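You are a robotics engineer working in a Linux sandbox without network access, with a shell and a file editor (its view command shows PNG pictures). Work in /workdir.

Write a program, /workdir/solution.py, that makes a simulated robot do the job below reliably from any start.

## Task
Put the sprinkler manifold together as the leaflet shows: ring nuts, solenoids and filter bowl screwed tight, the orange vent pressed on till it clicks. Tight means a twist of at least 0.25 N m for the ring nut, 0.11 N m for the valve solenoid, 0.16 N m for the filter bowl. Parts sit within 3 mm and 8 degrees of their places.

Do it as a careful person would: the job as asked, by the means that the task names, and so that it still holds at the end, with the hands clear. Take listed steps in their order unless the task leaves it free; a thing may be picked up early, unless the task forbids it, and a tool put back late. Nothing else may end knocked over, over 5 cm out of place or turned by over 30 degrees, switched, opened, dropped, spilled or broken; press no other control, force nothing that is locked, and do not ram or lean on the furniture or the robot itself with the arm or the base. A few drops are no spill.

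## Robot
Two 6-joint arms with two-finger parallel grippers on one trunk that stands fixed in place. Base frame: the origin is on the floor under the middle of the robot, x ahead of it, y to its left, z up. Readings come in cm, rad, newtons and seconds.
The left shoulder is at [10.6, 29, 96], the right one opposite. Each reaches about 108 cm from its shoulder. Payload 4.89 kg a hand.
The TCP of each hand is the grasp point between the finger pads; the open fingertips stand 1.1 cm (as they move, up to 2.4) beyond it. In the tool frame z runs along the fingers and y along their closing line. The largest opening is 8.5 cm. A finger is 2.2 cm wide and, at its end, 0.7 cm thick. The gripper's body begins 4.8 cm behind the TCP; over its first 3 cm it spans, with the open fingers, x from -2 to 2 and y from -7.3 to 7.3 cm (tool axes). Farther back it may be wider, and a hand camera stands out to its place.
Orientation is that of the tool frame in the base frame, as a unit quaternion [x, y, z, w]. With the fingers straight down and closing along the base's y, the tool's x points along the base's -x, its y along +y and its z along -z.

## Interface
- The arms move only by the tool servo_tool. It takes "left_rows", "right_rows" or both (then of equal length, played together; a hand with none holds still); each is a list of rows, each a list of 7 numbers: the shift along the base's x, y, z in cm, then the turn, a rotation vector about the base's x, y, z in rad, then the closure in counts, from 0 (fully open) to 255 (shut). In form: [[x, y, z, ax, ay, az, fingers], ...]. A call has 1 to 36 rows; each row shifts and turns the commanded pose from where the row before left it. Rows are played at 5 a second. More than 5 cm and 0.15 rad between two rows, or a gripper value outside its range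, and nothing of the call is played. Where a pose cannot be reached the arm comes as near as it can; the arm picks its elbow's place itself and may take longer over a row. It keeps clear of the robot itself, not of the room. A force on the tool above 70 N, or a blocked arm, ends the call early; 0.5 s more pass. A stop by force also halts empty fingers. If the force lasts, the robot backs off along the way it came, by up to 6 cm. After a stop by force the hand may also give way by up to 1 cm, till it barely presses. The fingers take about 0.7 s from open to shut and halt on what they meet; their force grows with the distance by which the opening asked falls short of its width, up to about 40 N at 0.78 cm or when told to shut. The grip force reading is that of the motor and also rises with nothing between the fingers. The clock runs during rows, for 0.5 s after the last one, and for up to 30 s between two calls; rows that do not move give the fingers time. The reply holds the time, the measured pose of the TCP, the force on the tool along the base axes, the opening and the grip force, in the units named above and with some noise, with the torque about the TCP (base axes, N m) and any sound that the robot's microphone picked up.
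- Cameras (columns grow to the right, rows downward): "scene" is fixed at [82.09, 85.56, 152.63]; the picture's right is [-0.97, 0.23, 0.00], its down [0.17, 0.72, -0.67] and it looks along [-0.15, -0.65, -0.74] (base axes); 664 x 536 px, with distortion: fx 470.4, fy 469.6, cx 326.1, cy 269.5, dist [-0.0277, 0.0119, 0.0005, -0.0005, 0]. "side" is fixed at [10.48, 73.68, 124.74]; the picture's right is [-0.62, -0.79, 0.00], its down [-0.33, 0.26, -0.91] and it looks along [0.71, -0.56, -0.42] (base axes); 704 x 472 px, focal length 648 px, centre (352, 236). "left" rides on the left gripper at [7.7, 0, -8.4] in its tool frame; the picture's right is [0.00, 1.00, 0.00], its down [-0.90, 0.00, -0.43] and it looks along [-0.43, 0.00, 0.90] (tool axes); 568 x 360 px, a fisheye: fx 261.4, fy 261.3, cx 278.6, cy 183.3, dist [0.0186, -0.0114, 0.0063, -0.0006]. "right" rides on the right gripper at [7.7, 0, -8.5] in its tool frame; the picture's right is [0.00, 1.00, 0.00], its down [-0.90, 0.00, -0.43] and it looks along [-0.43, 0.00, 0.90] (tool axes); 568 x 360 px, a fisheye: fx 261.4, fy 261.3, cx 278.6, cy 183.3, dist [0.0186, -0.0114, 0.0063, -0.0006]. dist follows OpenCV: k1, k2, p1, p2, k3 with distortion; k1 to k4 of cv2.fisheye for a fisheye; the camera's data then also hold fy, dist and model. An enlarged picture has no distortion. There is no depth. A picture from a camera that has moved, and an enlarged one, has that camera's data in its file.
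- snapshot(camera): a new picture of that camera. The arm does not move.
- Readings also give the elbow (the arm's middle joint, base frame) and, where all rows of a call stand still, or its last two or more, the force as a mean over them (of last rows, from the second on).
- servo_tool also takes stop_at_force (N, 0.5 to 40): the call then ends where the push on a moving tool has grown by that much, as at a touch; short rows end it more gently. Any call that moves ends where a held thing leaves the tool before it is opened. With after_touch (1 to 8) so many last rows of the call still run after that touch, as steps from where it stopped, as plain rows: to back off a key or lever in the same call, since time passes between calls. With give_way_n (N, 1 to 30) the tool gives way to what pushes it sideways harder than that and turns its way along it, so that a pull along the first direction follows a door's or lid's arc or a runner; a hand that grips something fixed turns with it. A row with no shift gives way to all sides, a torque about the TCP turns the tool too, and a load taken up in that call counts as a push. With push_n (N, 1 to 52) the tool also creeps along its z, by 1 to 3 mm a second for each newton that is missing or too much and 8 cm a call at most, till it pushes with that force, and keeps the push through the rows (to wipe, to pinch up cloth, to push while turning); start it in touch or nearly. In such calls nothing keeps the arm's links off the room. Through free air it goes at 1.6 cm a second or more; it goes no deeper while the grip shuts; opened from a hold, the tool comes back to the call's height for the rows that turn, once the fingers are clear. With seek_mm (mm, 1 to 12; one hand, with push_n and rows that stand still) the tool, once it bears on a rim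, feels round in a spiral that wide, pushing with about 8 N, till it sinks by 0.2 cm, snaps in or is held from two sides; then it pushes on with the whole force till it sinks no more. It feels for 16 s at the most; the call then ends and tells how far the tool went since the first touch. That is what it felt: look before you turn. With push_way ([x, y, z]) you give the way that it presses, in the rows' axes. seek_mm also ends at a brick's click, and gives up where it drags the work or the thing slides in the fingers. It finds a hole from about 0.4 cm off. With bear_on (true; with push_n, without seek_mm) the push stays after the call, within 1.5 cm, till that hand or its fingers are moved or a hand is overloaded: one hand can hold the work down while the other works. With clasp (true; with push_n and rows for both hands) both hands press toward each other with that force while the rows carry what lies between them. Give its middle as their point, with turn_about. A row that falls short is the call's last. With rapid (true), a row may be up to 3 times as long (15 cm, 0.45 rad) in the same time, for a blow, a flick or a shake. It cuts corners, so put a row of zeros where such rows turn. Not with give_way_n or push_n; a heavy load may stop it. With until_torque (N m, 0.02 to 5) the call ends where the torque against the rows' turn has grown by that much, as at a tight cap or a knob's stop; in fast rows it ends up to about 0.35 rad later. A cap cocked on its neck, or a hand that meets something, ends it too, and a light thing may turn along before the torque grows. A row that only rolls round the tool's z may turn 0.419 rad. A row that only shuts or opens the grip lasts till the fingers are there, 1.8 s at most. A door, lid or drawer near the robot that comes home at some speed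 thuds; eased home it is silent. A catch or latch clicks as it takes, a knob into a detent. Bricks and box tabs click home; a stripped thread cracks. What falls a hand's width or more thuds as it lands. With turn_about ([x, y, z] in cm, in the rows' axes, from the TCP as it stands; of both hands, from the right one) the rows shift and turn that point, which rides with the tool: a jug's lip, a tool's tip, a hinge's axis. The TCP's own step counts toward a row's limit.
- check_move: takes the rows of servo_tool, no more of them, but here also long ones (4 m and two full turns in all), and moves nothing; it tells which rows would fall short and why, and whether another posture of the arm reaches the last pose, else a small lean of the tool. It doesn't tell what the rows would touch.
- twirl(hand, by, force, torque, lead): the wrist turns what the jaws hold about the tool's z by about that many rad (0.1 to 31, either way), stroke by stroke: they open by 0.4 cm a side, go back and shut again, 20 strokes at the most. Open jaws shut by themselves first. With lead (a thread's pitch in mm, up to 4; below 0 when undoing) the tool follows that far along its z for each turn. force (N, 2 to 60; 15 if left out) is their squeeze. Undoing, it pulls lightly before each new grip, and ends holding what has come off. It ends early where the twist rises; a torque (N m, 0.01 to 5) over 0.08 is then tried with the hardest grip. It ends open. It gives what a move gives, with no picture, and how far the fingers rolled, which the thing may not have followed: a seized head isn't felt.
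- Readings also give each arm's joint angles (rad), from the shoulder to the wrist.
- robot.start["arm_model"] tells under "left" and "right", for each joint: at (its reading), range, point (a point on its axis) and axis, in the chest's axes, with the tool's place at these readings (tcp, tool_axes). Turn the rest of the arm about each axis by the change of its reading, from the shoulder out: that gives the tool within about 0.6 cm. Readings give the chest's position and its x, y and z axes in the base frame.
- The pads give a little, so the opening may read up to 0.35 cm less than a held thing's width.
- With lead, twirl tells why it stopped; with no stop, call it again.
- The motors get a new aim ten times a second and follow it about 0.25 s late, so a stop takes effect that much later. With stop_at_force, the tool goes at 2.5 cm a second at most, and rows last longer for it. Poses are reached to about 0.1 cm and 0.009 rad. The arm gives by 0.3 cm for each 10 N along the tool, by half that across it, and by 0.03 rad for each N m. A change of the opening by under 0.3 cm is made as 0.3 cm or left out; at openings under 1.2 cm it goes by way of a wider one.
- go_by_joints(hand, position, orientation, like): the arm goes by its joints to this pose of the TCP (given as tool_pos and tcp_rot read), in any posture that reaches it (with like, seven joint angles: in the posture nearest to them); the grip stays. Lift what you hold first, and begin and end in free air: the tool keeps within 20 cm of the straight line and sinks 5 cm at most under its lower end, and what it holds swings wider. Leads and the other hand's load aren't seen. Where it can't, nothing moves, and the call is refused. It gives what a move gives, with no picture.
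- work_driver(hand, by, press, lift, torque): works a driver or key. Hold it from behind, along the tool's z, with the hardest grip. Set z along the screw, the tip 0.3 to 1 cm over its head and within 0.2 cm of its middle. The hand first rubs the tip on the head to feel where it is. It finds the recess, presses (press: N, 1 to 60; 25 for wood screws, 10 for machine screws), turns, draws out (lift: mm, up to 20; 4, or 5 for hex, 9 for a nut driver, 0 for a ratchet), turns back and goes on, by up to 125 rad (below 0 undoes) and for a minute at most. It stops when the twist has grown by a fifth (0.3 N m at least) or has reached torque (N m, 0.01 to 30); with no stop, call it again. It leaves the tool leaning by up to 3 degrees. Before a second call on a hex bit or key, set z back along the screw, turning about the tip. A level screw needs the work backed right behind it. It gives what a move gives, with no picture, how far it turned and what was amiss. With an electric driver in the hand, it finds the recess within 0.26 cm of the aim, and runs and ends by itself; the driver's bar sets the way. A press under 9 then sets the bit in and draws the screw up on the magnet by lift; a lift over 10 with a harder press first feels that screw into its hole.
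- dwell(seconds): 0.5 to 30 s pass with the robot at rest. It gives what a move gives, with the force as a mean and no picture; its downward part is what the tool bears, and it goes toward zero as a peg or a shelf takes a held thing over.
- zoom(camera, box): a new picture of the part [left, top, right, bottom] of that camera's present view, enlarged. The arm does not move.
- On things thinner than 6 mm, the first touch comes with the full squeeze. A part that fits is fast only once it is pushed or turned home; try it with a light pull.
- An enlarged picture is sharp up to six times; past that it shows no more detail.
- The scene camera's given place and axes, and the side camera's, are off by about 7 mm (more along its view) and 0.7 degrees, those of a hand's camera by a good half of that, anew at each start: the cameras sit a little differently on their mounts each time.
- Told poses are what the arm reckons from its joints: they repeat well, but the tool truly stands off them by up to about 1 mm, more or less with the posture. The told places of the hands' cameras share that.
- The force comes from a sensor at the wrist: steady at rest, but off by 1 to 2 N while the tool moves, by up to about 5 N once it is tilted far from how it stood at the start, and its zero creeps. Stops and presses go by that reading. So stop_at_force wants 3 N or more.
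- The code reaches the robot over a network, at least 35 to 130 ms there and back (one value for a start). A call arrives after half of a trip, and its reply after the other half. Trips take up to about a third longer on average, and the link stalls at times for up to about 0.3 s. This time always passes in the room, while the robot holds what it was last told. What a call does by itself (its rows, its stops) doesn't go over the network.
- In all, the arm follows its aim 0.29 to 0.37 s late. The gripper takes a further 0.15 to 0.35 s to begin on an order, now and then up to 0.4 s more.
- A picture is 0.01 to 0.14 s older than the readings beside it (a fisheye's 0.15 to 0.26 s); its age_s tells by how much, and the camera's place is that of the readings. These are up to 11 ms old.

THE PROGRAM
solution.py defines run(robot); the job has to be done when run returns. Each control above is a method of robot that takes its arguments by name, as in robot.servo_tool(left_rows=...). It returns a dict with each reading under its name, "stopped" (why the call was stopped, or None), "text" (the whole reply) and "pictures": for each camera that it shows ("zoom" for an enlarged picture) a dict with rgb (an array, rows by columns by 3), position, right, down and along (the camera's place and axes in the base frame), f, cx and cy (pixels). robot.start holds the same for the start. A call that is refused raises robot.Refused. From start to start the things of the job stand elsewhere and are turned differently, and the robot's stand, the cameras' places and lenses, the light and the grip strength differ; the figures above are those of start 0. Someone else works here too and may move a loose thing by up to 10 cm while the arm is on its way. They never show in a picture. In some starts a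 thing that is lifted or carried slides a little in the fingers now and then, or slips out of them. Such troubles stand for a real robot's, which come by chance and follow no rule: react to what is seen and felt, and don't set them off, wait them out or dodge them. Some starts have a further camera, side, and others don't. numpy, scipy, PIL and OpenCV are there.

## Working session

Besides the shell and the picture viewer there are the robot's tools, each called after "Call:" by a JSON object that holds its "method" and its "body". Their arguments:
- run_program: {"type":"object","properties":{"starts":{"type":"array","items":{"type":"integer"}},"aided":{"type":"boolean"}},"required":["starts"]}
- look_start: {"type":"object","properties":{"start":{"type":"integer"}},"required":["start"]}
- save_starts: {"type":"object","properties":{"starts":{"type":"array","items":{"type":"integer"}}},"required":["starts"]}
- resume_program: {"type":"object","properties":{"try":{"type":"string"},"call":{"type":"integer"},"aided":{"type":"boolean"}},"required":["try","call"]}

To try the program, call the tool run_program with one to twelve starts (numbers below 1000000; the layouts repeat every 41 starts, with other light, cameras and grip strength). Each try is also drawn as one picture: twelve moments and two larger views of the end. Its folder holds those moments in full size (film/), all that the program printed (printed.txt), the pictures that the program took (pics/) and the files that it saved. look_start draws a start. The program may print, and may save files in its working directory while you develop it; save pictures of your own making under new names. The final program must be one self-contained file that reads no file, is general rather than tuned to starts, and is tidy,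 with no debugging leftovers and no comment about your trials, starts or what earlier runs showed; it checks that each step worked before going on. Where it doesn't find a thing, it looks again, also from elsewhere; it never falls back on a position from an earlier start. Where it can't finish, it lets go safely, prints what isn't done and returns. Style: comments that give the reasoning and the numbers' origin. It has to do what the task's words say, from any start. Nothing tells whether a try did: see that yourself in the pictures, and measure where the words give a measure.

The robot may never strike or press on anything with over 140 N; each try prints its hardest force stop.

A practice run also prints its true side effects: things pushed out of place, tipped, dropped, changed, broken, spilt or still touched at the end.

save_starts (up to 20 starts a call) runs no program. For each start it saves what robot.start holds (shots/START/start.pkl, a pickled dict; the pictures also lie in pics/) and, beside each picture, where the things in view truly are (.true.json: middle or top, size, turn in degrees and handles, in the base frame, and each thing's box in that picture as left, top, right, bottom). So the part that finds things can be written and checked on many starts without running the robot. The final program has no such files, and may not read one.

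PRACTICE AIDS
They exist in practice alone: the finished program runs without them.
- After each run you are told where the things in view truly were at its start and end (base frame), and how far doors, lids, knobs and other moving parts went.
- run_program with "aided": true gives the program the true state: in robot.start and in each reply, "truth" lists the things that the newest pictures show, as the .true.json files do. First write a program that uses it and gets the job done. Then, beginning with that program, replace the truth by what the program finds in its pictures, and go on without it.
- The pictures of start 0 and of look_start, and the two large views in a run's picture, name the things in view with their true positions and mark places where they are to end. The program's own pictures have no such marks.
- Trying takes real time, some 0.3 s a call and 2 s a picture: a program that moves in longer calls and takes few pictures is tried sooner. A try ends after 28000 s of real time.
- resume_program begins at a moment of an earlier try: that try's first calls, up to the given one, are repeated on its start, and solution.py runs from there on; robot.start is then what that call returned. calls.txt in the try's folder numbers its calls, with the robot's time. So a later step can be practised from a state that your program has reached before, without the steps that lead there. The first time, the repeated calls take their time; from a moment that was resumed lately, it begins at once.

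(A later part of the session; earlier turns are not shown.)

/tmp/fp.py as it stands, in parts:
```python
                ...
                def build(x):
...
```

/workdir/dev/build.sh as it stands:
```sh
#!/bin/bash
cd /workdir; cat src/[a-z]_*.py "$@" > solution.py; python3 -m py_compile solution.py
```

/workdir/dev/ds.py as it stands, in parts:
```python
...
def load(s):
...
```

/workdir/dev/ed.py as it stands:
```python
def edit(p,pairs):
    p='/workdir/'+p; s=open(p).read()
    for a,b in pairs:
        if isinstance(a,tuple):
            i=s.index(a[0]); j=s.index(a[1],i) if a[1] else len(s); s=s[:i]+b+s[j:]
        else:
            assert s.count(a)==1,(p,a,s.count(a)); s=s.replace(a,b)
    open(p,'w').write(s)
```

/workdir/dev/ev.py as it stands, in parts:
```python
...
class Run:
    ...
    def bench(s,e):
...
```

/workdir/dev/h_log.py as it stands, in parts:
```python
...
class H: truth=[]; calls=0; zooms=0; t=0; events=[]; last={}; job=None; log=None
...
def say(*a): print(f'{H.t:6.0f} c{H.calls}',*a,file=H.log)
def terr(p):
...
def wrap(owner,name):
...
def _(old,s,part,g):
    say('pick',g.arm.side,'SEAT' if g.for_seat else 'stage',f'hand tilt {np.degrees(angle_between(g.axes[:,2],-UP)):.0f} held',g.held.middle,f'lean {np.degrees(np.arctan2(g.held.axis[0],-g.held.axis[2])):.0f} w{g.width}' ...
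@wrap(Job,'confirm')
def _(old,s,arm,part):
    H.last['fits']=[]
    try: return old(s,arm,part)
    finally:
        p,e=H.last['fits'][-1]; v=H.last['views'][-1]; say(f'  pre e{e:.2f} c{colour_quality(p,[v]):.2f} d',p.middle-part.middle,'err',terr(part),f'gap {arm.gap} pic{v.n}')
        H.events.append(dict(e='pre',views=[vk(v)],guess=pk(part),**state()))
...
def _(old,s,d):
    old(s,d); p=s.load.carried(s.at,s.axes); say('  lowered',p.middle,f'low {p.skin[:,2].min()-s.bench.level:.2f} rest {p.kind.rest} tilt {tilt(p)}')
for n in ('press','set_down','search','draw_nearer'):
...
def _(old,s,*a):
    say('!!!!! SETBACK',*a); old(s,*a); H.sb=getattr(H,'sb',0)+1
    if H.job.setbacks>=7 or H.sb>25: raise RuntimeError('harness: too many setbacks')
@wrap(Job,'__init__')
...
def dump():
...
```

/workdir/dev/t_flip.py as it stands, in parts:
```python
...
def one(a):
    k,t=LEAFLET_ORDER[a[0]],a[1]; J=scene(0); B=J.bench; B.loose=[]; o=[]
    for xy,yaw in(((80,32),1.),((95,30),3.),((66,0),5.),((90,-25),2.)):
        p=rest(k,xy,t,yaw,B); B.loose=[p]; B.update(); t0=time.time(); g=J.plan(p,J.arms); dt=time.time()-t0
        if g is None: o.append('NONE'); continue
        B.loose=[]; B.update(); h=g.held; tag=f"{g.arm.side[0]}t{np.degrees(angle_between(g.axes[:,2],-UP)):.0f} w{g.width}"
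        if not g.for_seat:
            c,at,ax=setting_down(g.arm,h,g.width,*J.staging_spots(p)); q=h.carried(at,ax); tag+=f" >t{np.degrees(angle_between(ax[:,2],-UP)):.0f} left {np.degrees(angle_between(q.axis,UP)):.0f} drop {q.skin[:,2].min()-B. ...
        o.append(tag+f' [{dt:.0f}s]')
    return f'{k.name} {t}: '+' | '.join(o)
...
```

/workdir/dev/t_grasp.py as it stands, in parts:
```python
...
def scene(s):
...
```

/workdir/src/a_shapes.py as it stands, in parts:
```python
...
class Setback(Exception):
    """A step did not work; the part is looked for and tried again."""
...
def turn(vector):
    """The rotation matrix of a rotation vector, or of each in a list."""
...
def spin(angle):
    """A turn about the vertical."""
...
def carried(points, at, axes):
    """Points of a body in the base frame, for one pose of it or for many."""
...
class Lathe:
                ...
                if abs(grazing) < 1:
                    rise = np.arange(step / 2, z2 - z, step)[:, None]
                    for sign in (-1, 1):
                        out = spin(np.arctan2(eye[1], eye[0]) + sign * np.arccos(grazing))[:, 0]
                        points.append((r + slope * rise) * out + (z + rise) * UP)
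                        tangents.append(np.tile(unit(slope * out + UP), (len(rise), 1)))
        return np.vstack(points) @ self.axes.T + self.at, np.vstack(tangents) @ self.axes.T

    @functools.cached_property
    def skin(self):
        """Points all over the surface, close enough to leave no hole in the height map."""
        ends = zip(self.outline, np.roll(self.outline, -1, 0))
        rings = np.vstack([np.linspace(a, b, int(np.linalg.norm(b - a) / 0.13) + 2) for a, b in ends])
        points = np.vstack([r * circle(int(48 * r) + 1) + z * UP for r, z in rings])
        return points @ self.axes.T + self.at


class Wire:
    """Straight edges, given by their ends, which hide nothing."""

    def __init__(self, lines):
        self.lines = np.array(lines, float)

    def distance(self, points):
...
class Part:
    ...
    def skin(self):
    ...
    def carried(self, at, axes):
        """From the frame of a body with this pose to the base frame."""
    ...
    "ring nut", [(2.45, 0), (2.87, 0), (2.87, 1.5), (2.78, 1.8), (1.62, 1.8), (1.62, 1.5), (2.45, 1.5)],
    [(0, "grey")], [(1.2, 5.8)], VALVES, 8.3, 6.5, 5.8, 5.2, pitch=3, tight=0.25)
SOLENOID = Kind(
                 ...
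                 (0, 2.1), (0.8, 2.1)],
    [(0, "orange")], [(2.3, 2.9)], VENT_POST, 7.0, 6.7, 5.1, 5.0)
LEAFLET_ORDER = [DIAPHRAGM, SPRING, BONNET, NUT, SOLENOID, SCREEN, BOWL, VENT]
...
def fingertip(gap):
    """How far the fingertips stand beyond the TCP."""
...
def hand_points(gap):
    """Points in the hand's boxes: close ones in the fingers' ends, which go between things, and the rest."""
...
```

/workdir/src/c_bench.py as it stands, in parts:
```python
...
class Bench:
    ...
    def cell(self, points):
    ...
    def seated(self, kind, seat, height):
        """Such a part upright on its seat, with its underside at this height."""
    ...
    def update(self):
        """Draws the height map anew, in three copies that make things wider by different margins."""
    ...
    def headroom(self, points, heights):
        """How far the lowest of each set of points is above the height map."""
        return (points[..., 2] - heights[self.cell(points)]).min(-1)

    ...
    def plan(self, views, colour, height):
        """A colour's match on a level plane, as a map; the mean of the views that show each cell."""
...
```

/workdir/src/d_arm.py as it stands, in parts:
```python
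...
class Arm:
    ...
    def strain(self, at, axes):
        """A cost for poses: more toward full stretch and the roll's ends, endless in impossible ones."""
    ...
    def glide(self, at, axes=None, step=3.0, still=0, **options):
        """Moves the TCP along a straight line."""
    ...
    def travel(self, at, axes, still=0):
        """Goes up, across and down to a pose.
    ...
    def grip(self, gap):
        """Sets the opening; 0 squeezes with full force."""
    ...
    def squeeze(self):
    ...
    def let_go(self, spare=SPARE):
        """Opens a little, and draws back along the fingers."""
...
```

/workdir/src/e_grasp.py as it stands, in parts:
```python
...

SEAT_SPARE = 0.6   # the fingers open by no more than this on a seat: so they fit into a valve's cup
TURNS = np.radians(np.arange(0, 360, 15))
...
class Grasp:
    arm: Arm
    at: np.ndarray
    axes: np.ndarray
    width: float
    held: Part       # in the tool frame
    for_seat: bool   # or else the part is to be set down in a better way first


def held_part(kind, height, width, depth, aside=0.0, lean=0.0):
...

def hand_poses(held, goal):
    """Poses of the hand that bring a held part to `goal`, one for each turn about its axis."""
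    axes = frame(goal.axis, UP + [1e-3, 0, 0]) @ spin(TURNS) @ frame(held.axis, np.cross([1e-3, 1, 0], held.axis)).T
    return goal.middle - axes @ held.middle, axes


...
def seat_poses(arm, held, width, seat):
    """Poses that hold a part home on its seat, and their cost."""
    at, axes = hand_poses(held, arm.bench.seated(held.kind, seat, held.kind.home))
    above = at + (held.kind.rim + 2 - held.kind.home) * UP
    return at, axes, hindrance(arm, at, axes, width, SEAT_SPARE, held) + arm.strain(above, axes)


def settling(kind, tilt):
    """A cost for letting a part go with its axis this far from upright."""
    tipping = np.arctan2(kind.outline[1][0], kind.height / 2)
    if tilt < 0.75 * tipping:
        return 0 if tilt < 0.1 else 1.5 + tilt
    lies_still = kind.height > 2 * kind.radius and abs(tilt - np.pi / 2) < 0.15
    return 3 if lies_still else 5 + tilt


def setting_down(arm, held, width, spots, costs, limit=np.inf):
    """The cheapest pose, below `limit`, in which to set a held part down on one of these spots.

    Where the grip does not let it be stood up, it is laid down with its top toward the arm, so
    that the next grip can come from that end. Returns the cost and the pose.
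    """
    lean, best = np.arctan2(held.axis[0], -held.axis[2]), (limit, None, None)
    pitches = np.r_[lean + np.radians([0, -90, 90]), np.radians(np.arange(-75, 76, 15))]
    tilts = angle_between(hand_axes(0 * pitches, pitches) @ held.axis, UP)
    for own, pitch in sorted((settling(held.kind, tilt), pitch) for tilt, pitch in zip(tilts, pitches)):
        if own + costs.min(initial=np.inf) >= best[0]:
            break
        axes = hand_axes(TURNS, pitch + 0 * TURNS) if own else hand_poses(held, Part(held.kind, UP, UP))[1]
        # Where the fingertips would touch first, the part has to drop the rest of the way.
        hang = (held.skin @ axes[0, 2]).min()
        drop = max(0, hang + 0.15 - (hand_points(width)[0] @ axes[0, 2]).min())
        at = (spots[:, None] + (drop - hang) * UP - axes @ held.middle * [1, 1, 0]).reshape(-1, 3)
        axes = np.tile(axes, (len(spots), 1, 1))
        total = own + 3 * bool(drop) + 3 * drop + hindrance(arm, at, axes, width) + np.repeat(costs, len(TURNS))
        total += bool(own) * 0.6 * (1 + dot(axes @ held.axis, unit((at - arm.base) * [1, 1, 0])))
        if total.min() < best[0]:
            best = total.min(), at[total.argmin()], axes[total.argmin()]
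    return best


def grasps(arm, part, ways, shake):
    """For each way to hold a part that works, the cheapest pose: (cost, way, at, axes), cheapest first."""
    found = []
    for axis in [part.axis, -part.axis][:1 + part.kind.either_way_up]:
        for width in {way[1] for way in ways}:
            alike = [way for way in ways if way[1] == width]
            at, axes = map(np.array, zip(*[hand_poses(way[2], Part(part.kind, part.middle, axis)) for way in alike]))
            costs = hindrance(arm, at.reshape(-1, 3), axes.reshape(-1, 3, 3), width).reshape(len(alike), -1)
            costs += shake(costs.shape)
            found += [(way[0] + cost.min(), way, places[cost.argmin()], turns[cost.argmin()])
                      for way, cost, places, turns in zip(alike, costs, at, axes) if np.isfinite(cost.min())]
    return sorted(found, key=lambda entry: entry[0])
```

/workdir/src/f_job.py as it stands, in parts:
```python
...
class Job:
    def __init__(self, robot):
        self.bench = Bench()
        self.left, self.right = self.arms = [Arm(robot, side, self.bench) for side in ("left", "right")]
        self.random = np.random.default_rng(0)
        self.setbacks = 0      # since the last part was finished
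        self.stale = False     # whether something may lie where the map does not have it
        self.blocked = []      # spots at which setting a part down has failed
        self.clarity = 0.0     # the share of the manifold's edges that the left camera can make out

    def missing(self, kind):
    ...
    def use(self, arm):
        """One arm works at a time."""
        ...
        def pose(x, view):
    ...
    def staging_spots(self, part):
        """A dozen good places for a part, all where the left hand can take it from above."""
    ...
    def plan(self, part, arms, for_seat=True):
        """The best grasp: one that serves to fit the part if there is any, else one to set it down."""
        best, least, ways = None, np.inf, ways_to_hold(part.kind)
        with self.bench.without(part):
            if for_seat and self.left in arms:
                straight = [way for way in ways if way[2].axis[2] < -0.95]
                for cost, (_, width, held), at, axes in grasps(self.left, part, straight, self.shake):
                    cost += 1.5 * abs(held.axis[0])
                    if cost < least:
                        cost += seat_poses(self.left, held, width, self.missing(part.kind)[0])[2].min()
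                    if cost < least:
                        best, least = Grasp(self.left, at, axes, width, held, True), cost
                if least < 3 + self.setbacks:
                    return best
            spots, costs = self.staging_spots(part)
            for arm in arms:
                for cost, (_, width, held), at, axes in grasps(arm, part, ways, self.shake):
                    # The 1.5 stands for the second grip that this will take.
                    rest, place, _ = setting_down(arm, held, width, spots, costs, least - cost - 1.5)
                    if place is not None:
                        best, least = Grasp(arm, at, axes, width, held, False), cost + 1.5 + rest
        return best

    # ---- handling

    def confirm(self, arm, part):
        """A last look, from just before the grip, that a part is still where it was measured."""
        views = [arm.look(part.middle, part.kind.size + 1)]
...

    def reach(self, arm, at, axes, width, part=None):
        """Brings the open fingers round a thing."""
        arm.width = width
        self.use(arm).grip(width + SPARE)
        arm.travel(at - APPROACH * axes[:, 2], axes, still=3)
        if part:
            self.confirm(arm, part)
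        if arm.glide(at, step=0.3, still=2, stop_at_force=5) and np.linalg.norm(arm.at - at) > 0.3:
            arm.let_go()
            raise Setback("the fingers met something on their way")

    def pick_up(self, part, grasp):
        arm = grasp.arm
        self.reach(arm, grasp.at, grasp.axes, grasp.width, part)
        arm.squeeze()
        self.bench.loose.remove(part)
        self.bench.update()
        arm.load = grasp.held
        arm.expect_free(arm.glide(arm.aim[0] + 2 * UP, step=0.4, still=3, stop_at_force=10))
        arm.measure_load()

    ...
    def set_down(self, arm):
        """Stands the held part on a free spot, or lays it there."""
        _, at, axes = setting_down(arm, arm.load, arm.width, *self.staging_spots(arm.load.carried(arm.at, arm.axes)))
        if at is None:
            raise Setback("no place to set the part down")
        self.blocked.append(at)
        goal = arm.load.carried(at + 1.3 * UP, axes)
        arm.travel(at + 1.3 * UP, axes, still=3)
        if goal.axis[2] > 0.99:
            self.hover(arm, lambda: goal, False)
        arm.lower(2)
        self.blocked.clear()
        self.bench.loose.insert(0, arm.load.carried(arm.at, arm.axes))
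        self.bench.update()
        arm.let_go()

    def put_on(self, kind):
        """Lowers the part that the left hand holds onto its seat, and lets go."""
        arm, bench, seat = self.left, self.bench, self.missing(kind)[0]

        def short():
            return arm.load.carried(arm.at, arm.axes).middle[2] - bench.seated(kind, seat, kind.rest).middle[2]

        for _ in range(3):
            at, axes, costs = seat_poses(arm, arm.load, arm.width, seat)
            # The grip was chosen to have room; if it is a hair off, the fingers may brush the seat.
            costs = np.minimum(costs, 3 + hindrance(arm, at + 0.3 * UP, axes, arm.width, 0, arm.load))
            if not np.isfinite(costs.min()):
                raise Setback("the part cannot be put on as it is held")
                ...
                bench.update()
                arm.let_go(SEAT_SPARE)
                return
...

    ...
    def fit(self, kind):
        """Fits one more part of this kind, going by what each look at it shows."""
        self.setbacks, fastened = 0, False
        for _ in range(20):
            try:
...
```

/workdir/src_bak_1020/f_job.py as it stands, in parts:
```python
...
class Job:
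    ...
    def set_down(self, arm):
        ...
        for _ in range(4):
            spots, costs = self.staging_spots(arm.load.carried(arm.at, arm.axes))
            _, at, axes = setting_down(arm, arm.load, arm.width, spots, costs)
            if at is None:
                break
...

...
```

```bash
cd /workdir; cat > /tmp/e5.py <<'EOF'
import sys; sys.path.insert(0,'/workdir/dev')
from ed import edit
edit('src/e_grasp.py',[
("""    lies_still = kind.height > 2 * kind.radius and abs(tilt - np.pi / 2) < 0.15
    return 3 if lies_still else 5 + tilt
""","""    lies_still = kind.height > 2 * kind.radius and abs(tilt - np.pi / 2) < 0.15
    return 3 if lies_still else 5 + tilt + 8 * max(0, tilt - 1.7)   # past its side, it may fall on its head
"""),
("def setting_down(arm, held, width, spots, costs, limit=np.inf):","def setting_down(arm, held, width, spots, costs, urgency, limit=np.inf):"),
("""    that the next grip can come from that end. Returns the cost and the pose.
""","""    that the next grip can come from that end; `urgency` weighs against that. Returns the cost
    and the pose.
"""),
("sorted((settling(held.kind, tilt), pitch)","sorted((urgency * settling(held.kind, tilt), pitch)"),
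])
edit('src/f_job.py',[
("""        self.stale = False     # whether""","""        self.urgency = 1       # grows each time that the present part is set down, lest that go on for ever
        self.stale = False     # whether"""),
("setting_down(arm, held, width, spots, costs, least - cost - 1.5)","setting_down(arm, held, width, spots, costs, self.urgency, least - cost - 1.5)"),
("""        _, at, axes = setting_down(arm, arm.load, arm.width, *self.staging_spots(arm.load.carried(arm.at, arm.axes)))
""","""        spots, costs = self.staging_spots(arm.load.carried(arm.at, arm.axes))
        _, at, axes = setting_down(arm, arm.load, arm.width, spots, costs, self.urgency)
"""),
("""        self.blocked.clear()
""","""        self.blocked.clear()
        self.urgency += 1
"""),
("self.setbacks, fastened = 0, False","self.setbacks, self.urgency, fastened = 0, 1, False"),
])
edit('dev/t_grasp.py',[("*J.staging_spots(p))","*J.staging_spots(p),J.urgency)")])
edit('dev/t_flip.py',[("*J.staging_spots(p))","*J.staging_spots(p),J.urgency)"),("B.loose=[]; o=[]","B.loose=[]; o=[]; J.urgency=int(sys.argv[1])"),("((80,32),1.),","((81,33.3),1.),")])
EOF
python3 /tmp/e5.py; cd dev; export OMP_NUM_THREADS=1; python3 - <<'EOF'
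from t_grasp import *
J=scene(0); B=J.bench
for y in np.arange(29,37,.6): print(round(y,1),B.heights[B.cell(np.array([80,y]))].round(1),end=' | ')
EOF
echo; timeout 280 python3 t_flip.py 1; timeout 280 python3 t_flip.py 2 | grep -i "spring\|nut 180\|vent 180"
```

```text
29.0 75.9 | 29.6 75.9 | 30.2 75.9 | 30.8 75.9 | 31.4 73.9 | 32.0 73.9 | 32.6 73.9 | 33.2 73.9 | 33.8 73.9 | 34.4 73.9 | 35.0 73.9 | 35.6 75.1 | 36.2 75.1 | 36.8 75.5 | 
diaphragm 132: NONE | lt27 w3.7 >t60 left 45 drop -0.0 [1s] | rt57 w3.7 >t30 left 45 drop 0.0 [2s] | rt27 w3.7 >t60 left 45 drop 0.0 [1s]
spring 90: NONE | lt0 w1.6 >t0 left 90 drop -0.0 [1s] | lt0 w1.6 >t0 left 90 drop -0.0 [2s] | rt0 w1.6 >t0 left 90 drop -0.0 [1s]
bonnet 180: lt45 w4.7 >t45 left 90 drop -0.0 [1s] | lt60 w4.7 >t45 left 75 drop 0.0 [2s] | lt75 w4.7 >t60 left 45 drop -0.0 [2s] | rt30 w4.7 >t60 left 90 drop 0.0 [1s]
bonnet 118: lt45 w4.7 >t45 left 30 drop -0.0 [1s] | lt28 w4.7 >t60 left 30 drop -0.0 [1s] | rt58 w4.7 >t30 left 30 drop -0.0 [2s] | rt43 w4.7 >t75 left 0 drop 0.0 [1s]
ring nut 180: lt0 w5.8 >t75 left 105 drop -0.0 [0s] | lt0 w5.8 >t75 left 105 drop -0.0 [0s] | lt0 w5.8 >t75 left 105 drop -0.0 [0s] | rt0 w5.8 >t75 left 105 drop -0.0 [0s]
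ring nut 90: lt30 w5.8 >t60 left 0 drop 0.0 [2s] | lt33 w5.8 >t60 left 0 drop -0.0 [1s] | lt47 w5.8 >t45 left 0 drop -0.0 [3s] | rt33 w5.8 >t60 left 0 drop -0.0 [1s]
solenoid 180: lt60 w2.6 >t30 left 90 drop 0.0 [2s] | lt60 w2.6 >t30 left 90 drop 0.0 [3s] | rt75 w2.6 >t15 left 90 drop -0.0 [4s] | rt60 w2.6 >t30 left 90 drop 0.0 [1s]
filter screen 90: NONE | lt30 w2.2 >t60 left 0 drop 0.0 [1s] | rt15 w2.2 >t75 left 0 drop 0.0 [2s] | rt15 w2.2 >t75 left 0 drop 0.0 [1s]
filter bowl 180: lt60 w3.75 >t30 left 90 drop 0.0 [1s] | lt45 w3.75 >t45 left 90 drop 0.0 [1s] | rt75 w3.75 >t15 left 90 drop 0.0 [1s] | rt60 w3.75 >t30 left 90 drop -0.0 [1s]
air vent 180: lt45 w2.9 >t45 left 90 drop 0.2 [0s] | lt60 w2.9 >t30 left 90 drop -0.0 [1s] | rt75 w2.9 >t15 left 90 drop -0.0 [1s] | rt45 w2.9 >t45 left 90 drop 0.2 [0s]
air vent 86: lt16 w2.9 >t0 left 90 drop 0.0 [0s] | lt26 w2.9 >t60 left 0 drop 0.0 [0s] | rt56 w2.9 >t30 left 0 drop 0.0 [1s] | rt41 w2.9 >t45 left 0 drop 0.0 [0s]
spring 90: NONE | lt15 w1.6 >t60 left 15 drop -0.0 [1s] | rt45 w1.6 >t45 left 0 drop 0.0 [2s] | rt45 w1.6 >t45 left 0 drop 0.0 [1s]
ring nut 180: lt0 w5.8 >t75 left 105 drop -0.0 [0s] | lt0 w5.8 >t75 left 105 drop -0.0 [0s] | lt0 w5.8 >t75 left 105 drop -0.0 [0s] | rt0 w5.8 >t75 left 105 drop -0.0 [0s]
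air vent 180: lt45 w2.9 >t45 left 90 drop 0.2 [0s] | lt60 w2.9 >t30 left 90 drop -0.0 [0s] | rt75 w2.9 >t15 left 90 drop -0.0 [1s] | rt45 w2.9 >t45 left 90 drop 0.2 [0s]
```

```bash
cd /workdir; cat > /tmp/e6.py <<'EOF'
import sys; sys.path.insert(0,'/workdir/dev')
from ed import edit
edit('src/a_shapes.py',[
('[(0, "grey")], [(1.2, 5.8)]','[(0, "grey")], [(1.2, 5.8), (0.6, 5.8)]'),
('[(0, "orange")], [(2.3, 2.9)]','[(0, "orange")], [(2.3, 2.9), (0.9, 2.55)]'),
])
edit('src/e_grasp.py',[
("SEAT_SPARE = 0.6   # the fingers open by no more than this on a seat: so they fit into a valve's cup","SCANT = 0.6   # the opening to spare in a tight place; with this the fingers fit into a valve's cup"),
("SEAT_SPARE, held)","SCANT, held)"),
("""    for_seat: bool   # or else the part is to be set down in a better way first
""","""    for_seat: bool   # or else the part is to be set down in a better way first
    rough: bool = False   # a pinch in a tight place, in which the part may turn
"""),
("def hand_poses(",'''@functools.cache
def ways_to_pinch(kind):
    """Likewise for pinches across any direction, which only serve to get a part out into the open."""
    ways = []
    for depth, lean, skew in itertools.product((0.6, 0.2), TURNS[::2], np.radians(np.arange(-66, 67, 22))):
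        axis = turn([0, lean, 0]) @ [0, np.sin(skew), np.cos(skew)]
        x, y, z = Part(kind, np.zeros(3), axis).skin.T
        y = y[(np.abs(x) < 1.25) & (z < depth)]
        width = np.ceil(np.ptp(y) * 5) / 5
        middle = np.array([0, -(y.min() + y.max()) / 2, fingertip(width) - depth])
        ways.append((1 - depth + abs(np.sin(2 * skew)), width, Part(kind, middle, axis)))
    return ways


def hand_poses('''),
("def grasps(arm, part, ways, shake):","def grasps(arm, part, ways, shake, spare=SPARE):"),
("axes.reshape(-1, 3, 3), width).reshape(len(alike), -1)","axes.reshape(-1, 3, 3), width, spare).reshape(len(alike), -1)"),
("    return 3 if lies_still else 5 + tilt","    return 4 if lies_still else 5 + tilt"),
])
edit('src/f_job.py',[
("arm.let_go(SEAT_SPARE)","arm.let_go(SCANT)"),
("""                        best, least = Grasp(arm, at, axes, width, held, False), cost + 1.5 + rest
        return best
""","""                        best, least = Grasp(arm, at, axes, width, held, False), cost + 1.5 + rest
            for arm in arms if best is None else []:
                for cost, (_, width, held), at, axes in grasps(arm, part, ways + ways_to_pinch(part.kind), self.shake, SCANT):
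                    if cost < least:
                        best, least = Grasp(arm, at, axes, width, held, False, rough=True), cost
        return best
"""),
("""    def reach(self, arm, at, axes, width, part=None):""","""    def reach(self, arm, at, axes, width, part=None, spare=SPARE):"""),
("self.use(arm).grip(width + SPARE)","self.use(arm).grip(width + spare)"),
("""            arm.let_go()
            raise Setback("the fingers met""","""            arm.let_go(spare)
            raise Setback("the fingers met"""),
("""        self.reach(arm, grasp.at, grasp.axes, grasp.width, part)
        arm.squeeze()
""","""        self.reach(arm, grasp.at, grasp.axes, grasp.width, part, SCANT if grasp.rough else SPARE)
        if grasp.rough:
            arm.grip(0)
            arm.width = max(arm.gap, 0.8)
        arm.squeeze()
"""),
])
EOF
python3 /tmp/e6.py; cd dev; export OMP_NUM_THREADS=1; sed -i 's/w{g.width}"/w{g.width}"+" ROUGH"*g.rough/' t_flip.py;  timeout 500 python3 t_flip.py 1
```

```text
diaphragm 132: lt15 w3.6 ROUGH >t45 left 76 drop 0.0 [1s] | lt27 w3.7 >t60 left 45 drop -0.0 [1s] | rt57 w3.7 >t30 left 45 drop 0.0 [2s] | rt27 w3.7 >t60 left 45 drop 0.0 [1s]
spring 90: lt0 w2.4 ROUGH >t0 left 90 drop -0.0 [1s] | lt15 w1.6 >t60 left 15 drop -0.0 [1s] | rt15 w1.6 >t60 left 15 drop 0.0 [2s] | rt15 w1.6 >t60 left 15 drop 0.0 [1s]
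bonnet 180: lt45 w4.7 >t45 left 90 drop -0.0 [1s] | lt60 w4.7 >t45 left 75 drop 0.0 [1s] | lt75 w4.7 >t60 left 45 drop -0.0 [2s] | rt30 w4.7 >t60 left 90 drop 0.0 [1s]
bonnet 118: lt45 w4.7 >t45 left 30 drop -0.0 [0s] | lt28 w4.7 >t60 left 30 drop -0.0 [0s] | rt58 w4.7 >t30 left 30 drop -0.0 [1s] | rt43 w4.7 >t75 left 0 drop 0.0 [0s]
ring nut 180: lt45 w5.8 >t45 left 90 drop 0.0 [1s] | lt60 w5.8 >t75 left 45 drop 0.0 [1s] | lt75 w5.8 >t60 left 45 drop 0.0 [1s] | rt45 w5.8 >t45 left 90 drop 0.0 [0s]
ring nut 90: lt30 w5.8 >t60 left 0 drop 0.0 [2s] | lt33 w5.8 >t60 left 0 drop -0.0 [2s] | lt47 w5.8 >t45 left 0 drop -0.0 [3s] | rt33 w5.8 >t60 left 0 drop -0.0 [1s]
solenoid 180: lt60 w2.6 >t30 left 90 drop 0.0 [2s] | lt60 w2.6 >t30 left 90 drop 0.0 [2s] | rt75 w2.6 >t15 left 90 drop -0.0 [3s] | rt60 w2.6 >t30 left 90 drop 0.0 [1s]
filter screen 90: lt0 w3.2 ROUGH >t0 left 90 drop 0.0 [2s] | lt30 w2.2 >t60 left 0 drop 0.0 [1s] | rt15 w2.2 >t75 left 0 drop 0.0 [2s] | rt15 w2.2 >t75 left 0 drop 0.0 [1s]
filter bowl 180: lt60 w3.75 >t30 left 90 drop 0.0 [1s] | lt45 w3.75 >t45 left 90 drop 0.0 [1s] | rt75 w3.75 >t15 left 90 drop 0.0 [1s] | rt60 w3.75 >t30 left 90 drop -0.0 [0s]
air vent 180: lt45 w2.55 >t45 left 90 drop -0.0 [1s] | lt45 w2.55 >t45 left 90 drop 0.0 [1s] | rt75 w2.55 >t15 left 90 drop -0.0 [2s] | rt45 w2.55 >t45 left 90 drop 0.0 [0s]
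air vent 86: lt18 w2.9 >t60 left 15 drop 0.0 [0s] | lt26 w2.9 >t60 left 0 drop 0.0 [0s] | rt56 w2.9 >t30 left 0 drop 0.0 [1s] | rt41 w2.9 >t45 left 0 drop 0.0 [0s]
```

```bash
cd /workdir; cat > dev/h_drop.py <<'EOF'

# ======== development harness: the harness itself lets parts fall, to exercise the recovery
H.rng=np.random.default_rng(time.time_ns()%2**31); H.dropped=set(); H.P=0.75
@wrap(Job,'pick_up')
def _(old,s,part,g):
    old(s,part,g); arm=g.arm; B=s.bench; key=(part.kind.name,len(B.fitted)); R=H.rng
    if key in H.dropped: return
    H.dropped.add(key)
    if R.random()>H.P: return
    seat=B.seated(part.kind,s.missing(part.kind)[0],part.kind.rim).middle; outline=np.vstack([*hand_points(round(arm.gap+1.2,1)),arm.load.skin[::9]])
    for _ in range(60):
        u=min(1,R.uniform(0.1,1.2)); axes=arm.axes@turn([0,R.uniform(-1,1),0]); at=part.middle*(1-u)+seat*u+R.normal(size=3)*2.5-axes@arm.load.middle
        v=spin(R.uniform(0,7))[:,0]*1.2; way=at+np.arange(5)[:,None]*v; T=np.array([axes]*5)
        way[:,2]+=R.uniform(1.6,4)-B.headroom(carried(outline,way,T),B.wide).min()
        if axes[2,2]<-.4 and np.isfinite(arm.strain(way,T)).all() and B.open[B.cell(at)]>6: break
    else: return
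    arm.travel(way[0],axes); p=arm.load.carried(arm.at,arm.axes); arm.closure=int(max(0,255*(1-(arm.gap+1.2)/WIDEST))); arm.play(way[1:],T[1:]); arm.load=None
    arm.glide(arm.aim[0]+4*UP); r=arm.robot.snapshot(camera='scene'); keep=H.truth; H.truth=r['truth']; e=terr(p); H.truth=keep
    q=e and p.middle-e[0]; say('DROP',p.kind.name,'from',p.middle,'to',q,'tilt',e and e[1],'local',e and (q-B.origin)@spin(B.yaw))
    raise Setback('harness drop')
@wrap(Job,'fit')
def _(old,s,kind):
    if not s.missing(kind): return True
    try:
        if old(s,kind): return True
    except RuntimeError: traceback.print_exc(limit=-3,file=H.log)
    say('LOST',kind.name); seat=s.missing(kind)[0]; s.setbacks=0; s.stale=True; H.sb=0; dump(); H.lost=getattr(H,'lost',0)+1
    for k in LEAFLET_ORDER: k.seats=[x for x in k.seats if x!=seat or (k,x) in s.bench.fitted]
    return H.lost<3
EOF
sed -i 's/if H.job.setbacks>=7 or H.sb>25:/if H.job.setbacks>=5 or H.sb>45:/' dev/h_log.py
python3 - <<'EOF'
import sys; sys.path.insert(0,'/workdir/dev')
from ed import edit
edit('dev/h_log.py',[("say('pick',g.arm.side,'SEAT' if g.for_seat else 'stage',","say('pick',g.arm.side,'SEAT' if g.for_seat else 'ROUGH' if g.rough else 'stage',"),
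("def _(old,s,arm,part):\n    H.last['fits']=[]","def _(old,s,arm,part):\n    H.last['fits']=[]"),
("    old(s,d); p=s.load.carried(s.at,s.axes); say('  lowered'","    old(s,d); p=s.load.carried(s.at,s.axes); say('  lowered'"),
])
EOF
dev/build.sh dev/h_log.py dev/h_drop.py; cd dev; cat > t_route.py <<'EOF'
from t_grasp import *
J=scene(7); B=J.bench; a=J.left
for k in (DIAPHRAGM,SCREEN,NUT):
    p=[p for p in B.loose if p.kind is k][-1]; g=J.plan(p,[a]); a.load=None; a.closure=200; a.travel(g.at,g.axes); B.loose.remove(p); B.update(); a.load=g.held; a.width=g.width=0.1
    a.glide(a.aim[0]+2*UP); at,axes,c=seat_poses(a,g.held,1,k.seats[0]); i=c.argmin(); old=a.play
    def play(P,T,*x,**y): print('  ',[round((a.load.carried(p,t).skin[:,2].min()-74),1) for p,t in zip(P,T)][::2],len(P)); return old(P,T,*x,**y)
    a.play=play; print(k.name,p.middle); t=time.time(); a.travel(at[i]+(k.rim+1.2-k.home)*UP,axes[i]); a.play=old; print(time.time()-t)
EOF
OMP_NUM_THREADS=1 python3 t_route.py 2>&1 | sed 's/np.float64//g' | cut -c1-220
```

```text
diaphragm [95.9  41.96 75.88]
   [(2.6)] 1
   [(2.6), (2.6), (2.4), (1.8), (1.4), (2.2), (3.3), (6.0), (7.5), (7.8), (7.4), (7.4), (7.6), (7.6)] 28
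   [(7.3)] 1
0.027893781661987305
filter screen [90.03 65.61 76.83]
   [(2.6)] 1
   [(2.6), (2.6), (2.6), (2.6), (3.5), (3.5), (3.5), (2.6), (2.6), (2.6), (2.9), (5.5), (7.6), (7.6), (7.6)] 29
   [(7.3)] 1
0.028685331344604492
Traceback (most recent call last):
  File "/workdir/dev/t_route.py", line 5, in <module>
    a.glide(a.aim[0]+2*UP); at,axes,c=seat_poses(a,g.held,1,k.seats[0]); i=c.argmin(); old=a.play
                                      ~~~~~~~~~~^^^^^^^^^^^^^^^^^^^^^^^
  File "<string>", line 1405, in seat_poses
  File "<string>", line 1393, in hindrance
  File "<string>", line 772, in headroom
ValueError: zero-size array to reduction operation minimum which has no identity
```

```bash
cd /workdir; sed -i 's/return (points\[..., 2\] - heights\[self.cell(points)\]).min(-1)/return (points[..., 2] - heights[self.cell(points)]).min(-1, initial=np.inf)/' src/c_bench.py; grep -n "initial=np.inf" src/c_bench.py; dev/build.sh dev/h_log.py dev/h_drop.py
```

```text
87:        return (points[..., 2] - heights[self.cell(points)]).min(-1, initial=np.inf)
```

Call:
{"method": "run_program", "body": {"starts": [43,46,48,50,53,56,63,67], "aided": true}}

```text
start 43: the program ran to its end; ended at 3143 s after 1502 calls; force stops 0; side effects: valves solenoid1 on the floor; picture: runs/023_start43/film.png
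truly, at the start (base frame, cm): sprinkler manifold middle [78.3, 19.0, 77.5], turned -18.0 degrees; valve diaphragm middle [76.8, 39.3, 76.2], turned -90.0 degrees; bonnet spring middle [81.2, 49.9, 76.3], turned 162.0 degrees; valve bonnet middle [72.8, 51.9, 76.6], turned -135.0 degrees; valve diaphragm middle [90.0, 35.9, 76.2], turned 101.0 degrees; bonnet spring middle [94.9, 41.0, 76.3], turned 179.0 degrees; valve bonnet middle [94.8, 59.1, 76.0], turned 170.0 degrees; filter screen middle [82.8, 56.7, 78.1], turned -180.0 degrees; ring nut middle [74.7, 1.3, 75.8], turned -28.0 degrees; valve solenoid middle [76.6, -6.2, 76.5], turned -64.0 degrees; ring nut middle [74.9, -21.8, 75.8], turned 81.0 degrees; valve solenoid middle [86.4, 5.2, 75.3], turned -118.0 degrees; filter bowl middle [95.4, -14.7, 77.2], turned 96.0 degrees; air vent middle [92.7, -7.0, 76.8], turned 44.0 degrees; parts board middle [83.0, 46.5, 75.0], turned -90.0 degrees; parts board middle [84.0, -10.0, 75.0], turned -84.0 degrees
truly, at the end (base frame, cm): sprinkler manifold middle [78.3, 19.1, 77.5], turned -19.0 degrees; valve diaphragm middle [77.4, 16.8, 80.1], turned -16.0 degrees; bonnet spring middle [84.7, 17.3, 76.8], turned -142.0 degrees; valve bonnet middle [86.1, 14.0, 80.9], turned -167.0 degrees; valve diaphragm middle [86.1, 13.9, 80.1], turned 85.0 degrees; bonnet spring middle [86.1, 13.9, 80.6], turned 148.0 degrees; valve bonnet middle [94.8, 59.1, 76.0], turned 170.0 degrees; filter screen middle [69.0, 19.7, 81.9], turned 150.0 degrees; ring nut middle [66.7, 11.2, 74.9], turned -22.0 degrees; valve solenoid middle [79.6, 23.1, 81.4], turned 173.0 degrees; ring nut middle [86.0, 13.9, 80.1], turned 106.0 degrees; valve solenoid middle [56.7, -15.0, 1.3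], turned -120.0 degrees; filter bowl middle [69.0, 19.7, 82.4], turned -132.0 degrees; air vent middle [71.1, 25.9, 80.6], turned -14.0 degrees
fitted 9

start 46: the program ran to its end; ended at 2962 s after 1437 calls; force stops 0; side effects: none; picture: runs/023_start46/film.png
truly, at the start (base frame, cm): sprinkler manifold middle [81.5, 18.1, 77.5], turned -88.0 degrees; valve diaphragm middle [71.6, 37.8, 76.2], turned 89.0 degrees; bonnet spring middle [78.7, 44.0, 76.3], turned 109.0 degrees; valve bonnet middle [88.1, 51.1, 76.6], turned 137.0 degrees; valve diaphragm middle [91.3, 42.4, 76.2], turned -176.0 degrees; bonnet spring middle [97.2, 43.6, 75.1], turned 152.0 degrees; valve bonnet middle [88.0, 59.4, 76.0], turned -109.0 degrees; filter screen middle [81.3, 61.2, 76.9], turned -131.0 degrees; ring nut middle [80.0, -2.1, 76.1], turned -173.0 degrees; valve solenoid middle [86.0, -3.2, 76.5], turned 35.0 degrees; ring nut middle [80.1, -20.6, 76.1], turned 28.0 degrees; valve solenoid middle [69.6, -17.1, 75.3], turned -177.0 degrees; filter bowl middle [100.4, -17.7, 76.6], turned 25.0 degrees; air vent middle [93.5, -10.3, 76.8], turned -108.0 degrees; parts board middle [82.2, 46.5, 75.0], turned -88.0 degrees; parts board middle [85.7, -11.7, 75.0], turned -87.0 degrees
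truly, at the end (base frame, cm): sprinkler manifold middle [81.1, 18.1, 77.5], turned -88.0 degrees; valve diaphragm middle [78.7, 18.0, 80.1], turned -49.0 degrees; bonnet spring middle [78.7, 18.0, 80.6], turned 34.0 degrees; valve bonnet middle [79.0, 9.0, 80.9], turned 106.0 degrees; valve diaphragm middle [79.0, 9.0, 80.1], turned 152.0 degrees; bonnet spring middle [79.0, 8.9, 80.6], turned -93.0 degrees; valve bonnet middle [78.7, 18.1, 80.9], turned -70.0 degrees; filter screen middle [78.5, 27.0, 81.9], turned -129.0 degrees; ring nut middle [78.7, 18.0, 80.1], turned -155.0 degrees; valve solenoid middle [85.6, 9.2, 81.4], turned 46.0 degrees; ring nut middle [79.0, 9.1, 80.1], turned 7.0 degrees; valve solenoid middle [85.3, 18.2, 81.4], turned 142.0 degrees; filter bowl middle [135.9, -21.8, 76.0], turned -18.0 degrees; air vent middle [85.1, 27.2, 80.6], turned 132.0 degrees
fitted 12

start 48: the program ran to its end; ended at 2471 s after 1139 calls; force stops 0; side effects: valves solenoid0 on the floor; picture: runs/023_start48/film.png
truly, at the start (base frame, cm): sprinkler manifold middle [84.2, 22.0, 77.5], turned -83.0 degrees; valve diaphragm middle [74.4, 39.8, 75.9], turned 77.0 degrees; bonnet spring middle [79.9, 49.0, 76.3], turned -10.0 degrees; valve bonnet middle [81.9, 54.1, 76.6], turned -163.0 degrees; valve diaphragm middle [95.7, 41.8, 75.9], turned -48.0 degrees; bonnet spring middle [97.3, 49.7, 75.1], turned -110.0 degrees; valve bonnet middle [72.9, 66.3, 75.4], turned -159.0 degrees; filter screen middle [89.9, 65.5, 76.9], turned -61.0 degrees; ring nut middle [87.7, -7.0, 76.1], turned -159.0 degrees; valve solenoid middle [85.1, -16.9, 76.5], turned -100.0 degrees; ring nut middle [74.5, -10.3, 76.1], turned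 -14.0 degrees; valve solenoid middle [80.6, -18.8, 75.3], turned -89.0 degrees; filter bowl middle [96.5, -11.7, 77.0], turned -69.0 degrees; air vent middle [99.3, -3.2, 75.6], turned 63.0 degrees; parts board middle [85.1, -6.0, 75.0], turned -94.0 degrees
truly, at the end (base frame, cm): sprinkler manifold middle [84.2, 22.1, 77.5], turned -83.0 degrees; valve diaphragm middle [68.9, 31.7, 74.9], turned 3.0 degrees; bonnet spring middle [79.9, 49.0, 76.3], turned -10.0 degrees; valve bonnet middle [81.9, 54.1, 76.6], turned -163.0 degrees; valve diaphragm middle [95.7, 41.9, 75.9], turned -48.0 degrees; bonnet spring middle [97.3, 49.7, 75.1], turned -110.0 degrees; valve bonnet middle [72.9, 66.3, 75.4], turned -159.0 degrees; filter screen middle [89.9, 65.5, 76.9], turned -61.0 degrees; ring nut middle [87.7, -7.0, 76.1], turned -159.0 degrees; valve solenoid middle [88.6, -62.8, 1.3], turned 94.0 degrees; ring nut middle [74.6, -10.3, 76.1], turned -14.0 degrees; valve solenoid middle [88.4, 22.6, 81.4], turned 130.0 degrees; filter bowl middle [96.5, -11.7, 77.0], turned -69.0 degrees; air vent middle [99.3, -3.2, 75.6], turned 63.0 degrees
fitted 1

start 50: the program ran to its end; ended at 2709 s after 1242 calls; force stops 0; side effects: valves bonnet1 on the floor; picture: runs/023_start50/film.png
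truly, at the start (base frame, cm): sprinkler manifold middle [80.6, 17.6, 77.5], turned -169.0 degrees; valve diaphragm middle [79.6, 41.2, 76.2], turned -114.0 degrees; bonnet spring middle [96.1, 58.3, 74.8], turned 129.0 degrees; valve bonnet middle [88.3, 59.7, 75.6], turned -121.0 degrees; valve diaphragm middle [94.6, 36.5, 76.2], turned 15.0 degrees; bonnet spring middle [93.2, 45.5, 76.3], turned -26.0 degrees; valve bonnet middle [71.1, 45.4, 76.6], turned 56.0 degrees; filter screen middle [75.8, 54.2, 78.1], turned 166.0 degrees; ring nut middle [70.0, -4.9, 75.8], turned -156.0 degrees; valve solenoid middle [87.0, -6.1, 76.5], turned 6.0 degrees; ring nut middle [75.4, -19.5, 76.1], turned 102.0 degrees; valve solenoid middle [81.8, -25.2, 75.3], turned -117.0 degrees; filter bowl middle [92.1, -15.8, 78.5], turned -86.0 degrees; air vent middle [93.7, -8.1, 76.8], turned -150.0 degrees; parts board middle [83.0, 46.5, 75.0], turned -90.0 degrees; parts board middle [83.6, -10.7, 75.0], turned -86.0 degrees
truly, at the end (base frame, cm): sprinkler manifold middle [80.4, 17.6, 77.5], turned -169.0 degrees; valve diaphragm middle [79.9, 19.9, 80.1], turned -43.0 degrees; bonnet spring middle [79.8, 19.9, 80.6], turned 104.0 degrees; valve bonnet middle [79.9, 19.9, 80.9], turned 0.0 degrees; valve diaphragm middle [74.9, 25.4, 74.9], turned -166.0 degrees; bonnet spring middle [85.0, 25.8, 76.8], turned -146.0 degrees; valve bonnet middle [23.0, 39.3, 1.9], turned -51.0 degrees; filter screen middle [88.8, 21.6, 81.9], turned 152.0 degrees; ring nut middle [80.0, 19.9, 80.1], turned -158.0 degrees; valve solenoid middle [81.2, 13.4, 81.4], turned -39.0 degrees; ring nut middle [75.4, -19.5, 76.1], turned 102.0 degrees; valve solenoid middle [72.3, 11.8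, 81.4], turned 138.0 degrees; filter bowl middle [88.8, 21.6, 82.4], turned 6.0 degrees; air vent middle [90.0, 15.1, 80.6], turned 46.0 degrees
fitted 9

start 53: the program ran to its end; ended at 3401 s after 1592 calls; force stops 0; side effects: valves solenoid0 on the floor; picture: runs/023_start53/film.png
truly, at the start (base frame, cm): sprinkler manifold middle [81.5, 14.7, 77.5], turned -11.0 degrees; valve diaphragm middle [72.6, 35.6, 76.2], turned 123.0 degrees; bonnet spring middle [77.8, 52.4, 76.3], turned -139.0 degrees; valve bonnet middle [78.7, 59.7, 75.6], turned 48.0 degrees; valve diaphragm middle [97.3, 35.6, 75.0], turned -53.0 degrees; bonnet spring middle [98.5, 43.9, 75.1], turned 170.0 degrees; valve bonnet middle [94.6, 52.8, 76.6], turned -62.0 degrees; filter screen middle [90.1, 58.6, 76.9], turned -21.0 degrees; ring nut middle [69.9, -3.7, 75.8], turned -167.0 degrees; valve solenoid middle [85.6, -7.6, 76.5], turned 43.0 degrees; ring nut middle [75.7, -15.2, 76.1], turned -130.0 degrees; valve solenoid middle [81.5, 5.6, 75.3], turned 65.0 degrees; filter bowl middle [99.3, -14.0, 76.0], turned 135.0 degrees; air vent middle [90.6, 2.6, 75.4], turned 157.0 degrees; parts board middle [83.0, -10.5, 75.0], turned -90.0 degrees
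truly, at the end (base frame, cm): sprinkler manifold middle [81.4, 14.8, 77.5], turned -11.0 degrees; valve diaphragm middle [77.6, 17.6, 76.9], turned 49.0 degrees; bonnet spring middle [77.8, 52.4, 76.3], turned -139.0 degrees; valve bonnet middle [89.7, 10.7, 80.9], turned 49.0 degrees; valve diaphragm middle [89.7, 10.8, 80.1], turned -62.0 degrees; bonnet spring middle [89.7, 10.7, 80.6], turned 63.0 degrees; valve bonnet middle [98.9, 14.3, 75.4], turned -94.0 degrees; filter screen middle [72.1, 14.2, 81.9], turned -51.0 degrees; ring nut middle [89.7, 10.8, 80.1], turned -166.0 degrees; valve solenoid middle [8.8, 25.4, 1.3], turned -160.0 degrees; ring nut middle [75.7, -15.3, 76.1], turned -129.0 degrees; valve solenoid middle [82.1, 19.0, 81.4], turned -118.0 degrees; filter bowl middle [72.1, 14.2, 82.4], turned 52.0 degrees; air vent middle [73.3, 20.7, 80.6], turned 135.0 degrees
fitted 8

start 56: the program ran to its end; ended at 3796 s after 1726 calls; force stops 0; side effects: valves bonnet0 on the floor; picture: runs/023_start56/film.png
truly, at the start (base frame, cm): sprinkler manifold middle [83.2, 12.2, 77.5], turned -91.0 degrees; valve diaphragm middle [83.6, 32.7, 76.2], turned 11.0 degrees; bonnet spring middle [84.2, 38.1, 76.3], turned -89.0 degrees; valve bonnet middle [85.5, 49.9, 76.6], turned 167.0 degrees; valve diaphragm middle [91.4, 29.8, 75.9], turned -2.0 degrees; bonnet spring middle [89.9, 38.1, 76.3], turned 12.0 degrees; valve bonnet middle [93.3, 54.3, 76.0], turned 160.0 degrees; filter screen middle [75.8, 54.0, 76.9], turned -47.0 degrees; ring nut middle [73.3, -12.7, 76.1], turned 174.0 degrees; valve solenoid middle [85.7, -25.7, 76.5], turned -30.0 degrees; ring nut middle [72.3, -27.2, 75.6], turned 128.0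 degrees; valve solenoid middle [83.8, -17.7, 76.5], turned -64.0 degrees; filter bowl middle [93.1, -22.3, 78.5], turned -88.0 degrees; air vent middle [95.7, -8.1, 76.8], turned 105.0 degrees; parts board middle [84.7, -17.1, 75.0], turned -88.0 degrees; parts board middle [83.0, 41.5, 75.0], turned -90.0 degrees
truly, at the end (base frame, cm): sprinkler manifold middle [83.1, 12.3, 77.5], turned -91.0 degrees; valve diaphragm middle [80.6, 12.3, 80.1], turned -51.0 degrees; bonnet spring middle [80.5, 3.4, 80.6], turned 104.0 degrees; valve bonnet middle [33.8, 51.1, 1.9], turned -123.0 degrees; valve diaphragm middle [80.5, 3.4, 80.1], turned 102.0 degrees; bonnet spring middle [80.7, 12.3, 80.6], turned -2.0 degrees; valve bonnet middle [80.7, 12.3, 80.9], turned 113.0 degrees; filter screen middle [80.9, 21.4, 81.9], turned 32.0 degrees; ring nut middle [80.7, 12.4, 80.1], turned -167.0 degrees; valve solenoid middle [87.3, 12.3, 81.4], turned -29.0 degrees; ring nut middle [89.0, 8.1, 76.9], turned -12.0 degrees; valve solenoid middle [83.4, 8.0, 78.2], turned 124.0 degrees; filter bowl middle [80.8, 21.4, 82.4], turned -15.0 degrees; air vent middle [87.4, 21.3, 80.6], turned -22.0 degrees
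fitted 10

start 63: the program ran to its end; ended at 2715 s after 1261 calls; force stops 0; side effects: valves screen on the floor; picture: runs/023_start63/film.png
truly, at the start (base frame, cm): sprinkler manifold middle [78.0, 23.0, 77.5], turned 2.0 degrees; valve diaphragm middle [70.3, 50.2, 75.7], turned 163.0 degrees; bonnet spring middle [82.1, 42.7, 76.3], turned 30.0 degrees; valve bonnet middle [89.7, 48.1, 76.7], turned 135.0 degrees; valve diaphragm middle [97.8, 44.2, 75.0], turned 114.0 degrees; bonnet spring middle [94.4, 36.6, 76.3], turned -123.0 degrees; valve bonnet middle [72.5, 43.7, 76.6], turned -82.0 degrees; filter screen middle [88.1, 59.2, 76.9], turned -160.0 degrees; ring nut middle [70.5, -0.5, 75.7], turned 17.0 degrees; valve solenoid middle [91.2, -24.7, 75.3], turned -99.0 degrees; ring nut middle [75.2, -10.7, 76.1], turned 65.0 degrees; valve solenoid middle [80.0, 2.1, 76.0], turned 86.0 degrees; filter bowl middle [94.9, 3.5, 76.0], turned 163.0 degrees; air vent middle [96.4, -14.0, 75.6], turned -88.0 degrees; parts board middle [83.1, -10.1, 75.0], turned -92.0 degrees; parts board middle [83.6, 45.7, 75.0], turned -88.0 degrees
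truly, at the end (base frame, cm): sprinkler manifold middle [77.9, 23.1, 77.5], turned 2.0 degrees; valve diaphragm middle [79.9, 46.7, 76.1], turned -99.0 degrees; bonnet spring middle [85.2, 33.3, 74.8], turned 2.0 degrees; valve bonnet middle [89.8, 48.1, 76.7], turned 136.0 degrees; valve diaphragm middle [97.8, 44.2, 75.0], turned 114.0 degrees; bonnet spring middle [94.4, 36.7, 76.3], turned -123.0 degrees; valve bonnet middle [72.5, 43.8, 76.6], turned -82.0 degrees; filter screen middle [-79.3, -43.9, 1.1], turned 83.0 degrees; ring nut middle [70.5, -0.5, 75.7], turned 17.0 degrees; valve solenoid middle [77.7, 27.3, 81.4], turned 85.0 degrees; ring nut middle [75.2, -10.7, 76.1], turned 65.0 degrees; valve solenoid middle [86.7, 27.7, 81.4], turned 131.0 degrees; filter bowl middle [95.1, 2.7, 76.0], turned -121.0 degrees; air vent middle [96.4, -14.0, 75.6], turned -88.0 degrees
fitted 2

start 67: the program ran to its end; ended at 2575 s after 1213 calls; force stops 0; side effects: valves spring0 on the floor; picture: runs/023_start67/film.png
truly, at the start (base frame, cm): sprinkler manifold middle [77.8, 26.7, 77.5], turned 0.0 degrees; valve diaphragm middle [74.1, 49.0, 76.2], turned 52.0 degrees; bonnet spring middle [81.1, 54.6, 76.3], turned 5.0 degrees; valve bonnet middle [71.4, 59.8, 76.6], turned -16.0 degrees; valve diaphragm middle [93.1, 44.7, 75.9], turned -126.0 degrees; bonnet spring middle [96.9, 54.2, 75.1], turned -144.0 degrees; valve bonnet middle [84.3, 70.3, 75.4], turned -103.0 degrees; filter screen middle [75.6, 70.8, 76.9], turned 106.0 degrees; ring nut middle [73.4, 6.3, 76.1], turned 114.0 degrees; valve solenoid middle [85.7, 7.9, 76.5], turned -3.0 degrees; ring nut middle [71.5, -11.7, 75.6], turned -128.0 degrees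; valve solenoid middle [89.1, -7.0, 76.5], turned -2.0 degrees; filter bowl middle [97.7, -8.0, 76.6], turned 40.0 degrees; air vent middle [97.0, 11.7, 75.4], turned 34.0 degrees; parts board middle [83.0, -0.5, 75.0], turned -90.0 degrees
truly, at the end (base frame, cm): sprinkler manifold middle [77.5, 26.8, 77.5], turned 0.0 degrees; valve diaphragm middle [77.5, 24.3, 80.1], turned -36.0 degrees; bonnet spring middle [23.3, 75.0, 0.8], turned -34.0 degrees; valve bonnet middle [65.0, 39.2, 75.9], turned -119.0 degrees; valve diaphragm middle [86.5, 24.4, 80.1], turned 46.0 degrees; bonnet spring middle [77.6, 24.3, 80.6], turned 156.0 degrees; valve bonnet middle [77.5, 24.4, 80.9], turned -88.0 degrees; filter screen middle [68.5, 24.4, 81.9], turned -43.0 degrees; ring nut middle [77.5, 24.4, 80.1], turned 162.0 degrees; valve solenoid middle [86.5, 31.0, 81.4], turned 81.0 degrees; ring nut middle [69.4, -3.2, 75.7], turned -132.0 degrees; valve solenoid middle [77.5, 31.0, 81.4], turned -36.0 degrees; filter bowl middle [68.5, 24.4, 82.4], turned -25.0 degrees; air vent middle [68.5, 31.0, 80.6], turned -146.0 degrees
fitted 10
```

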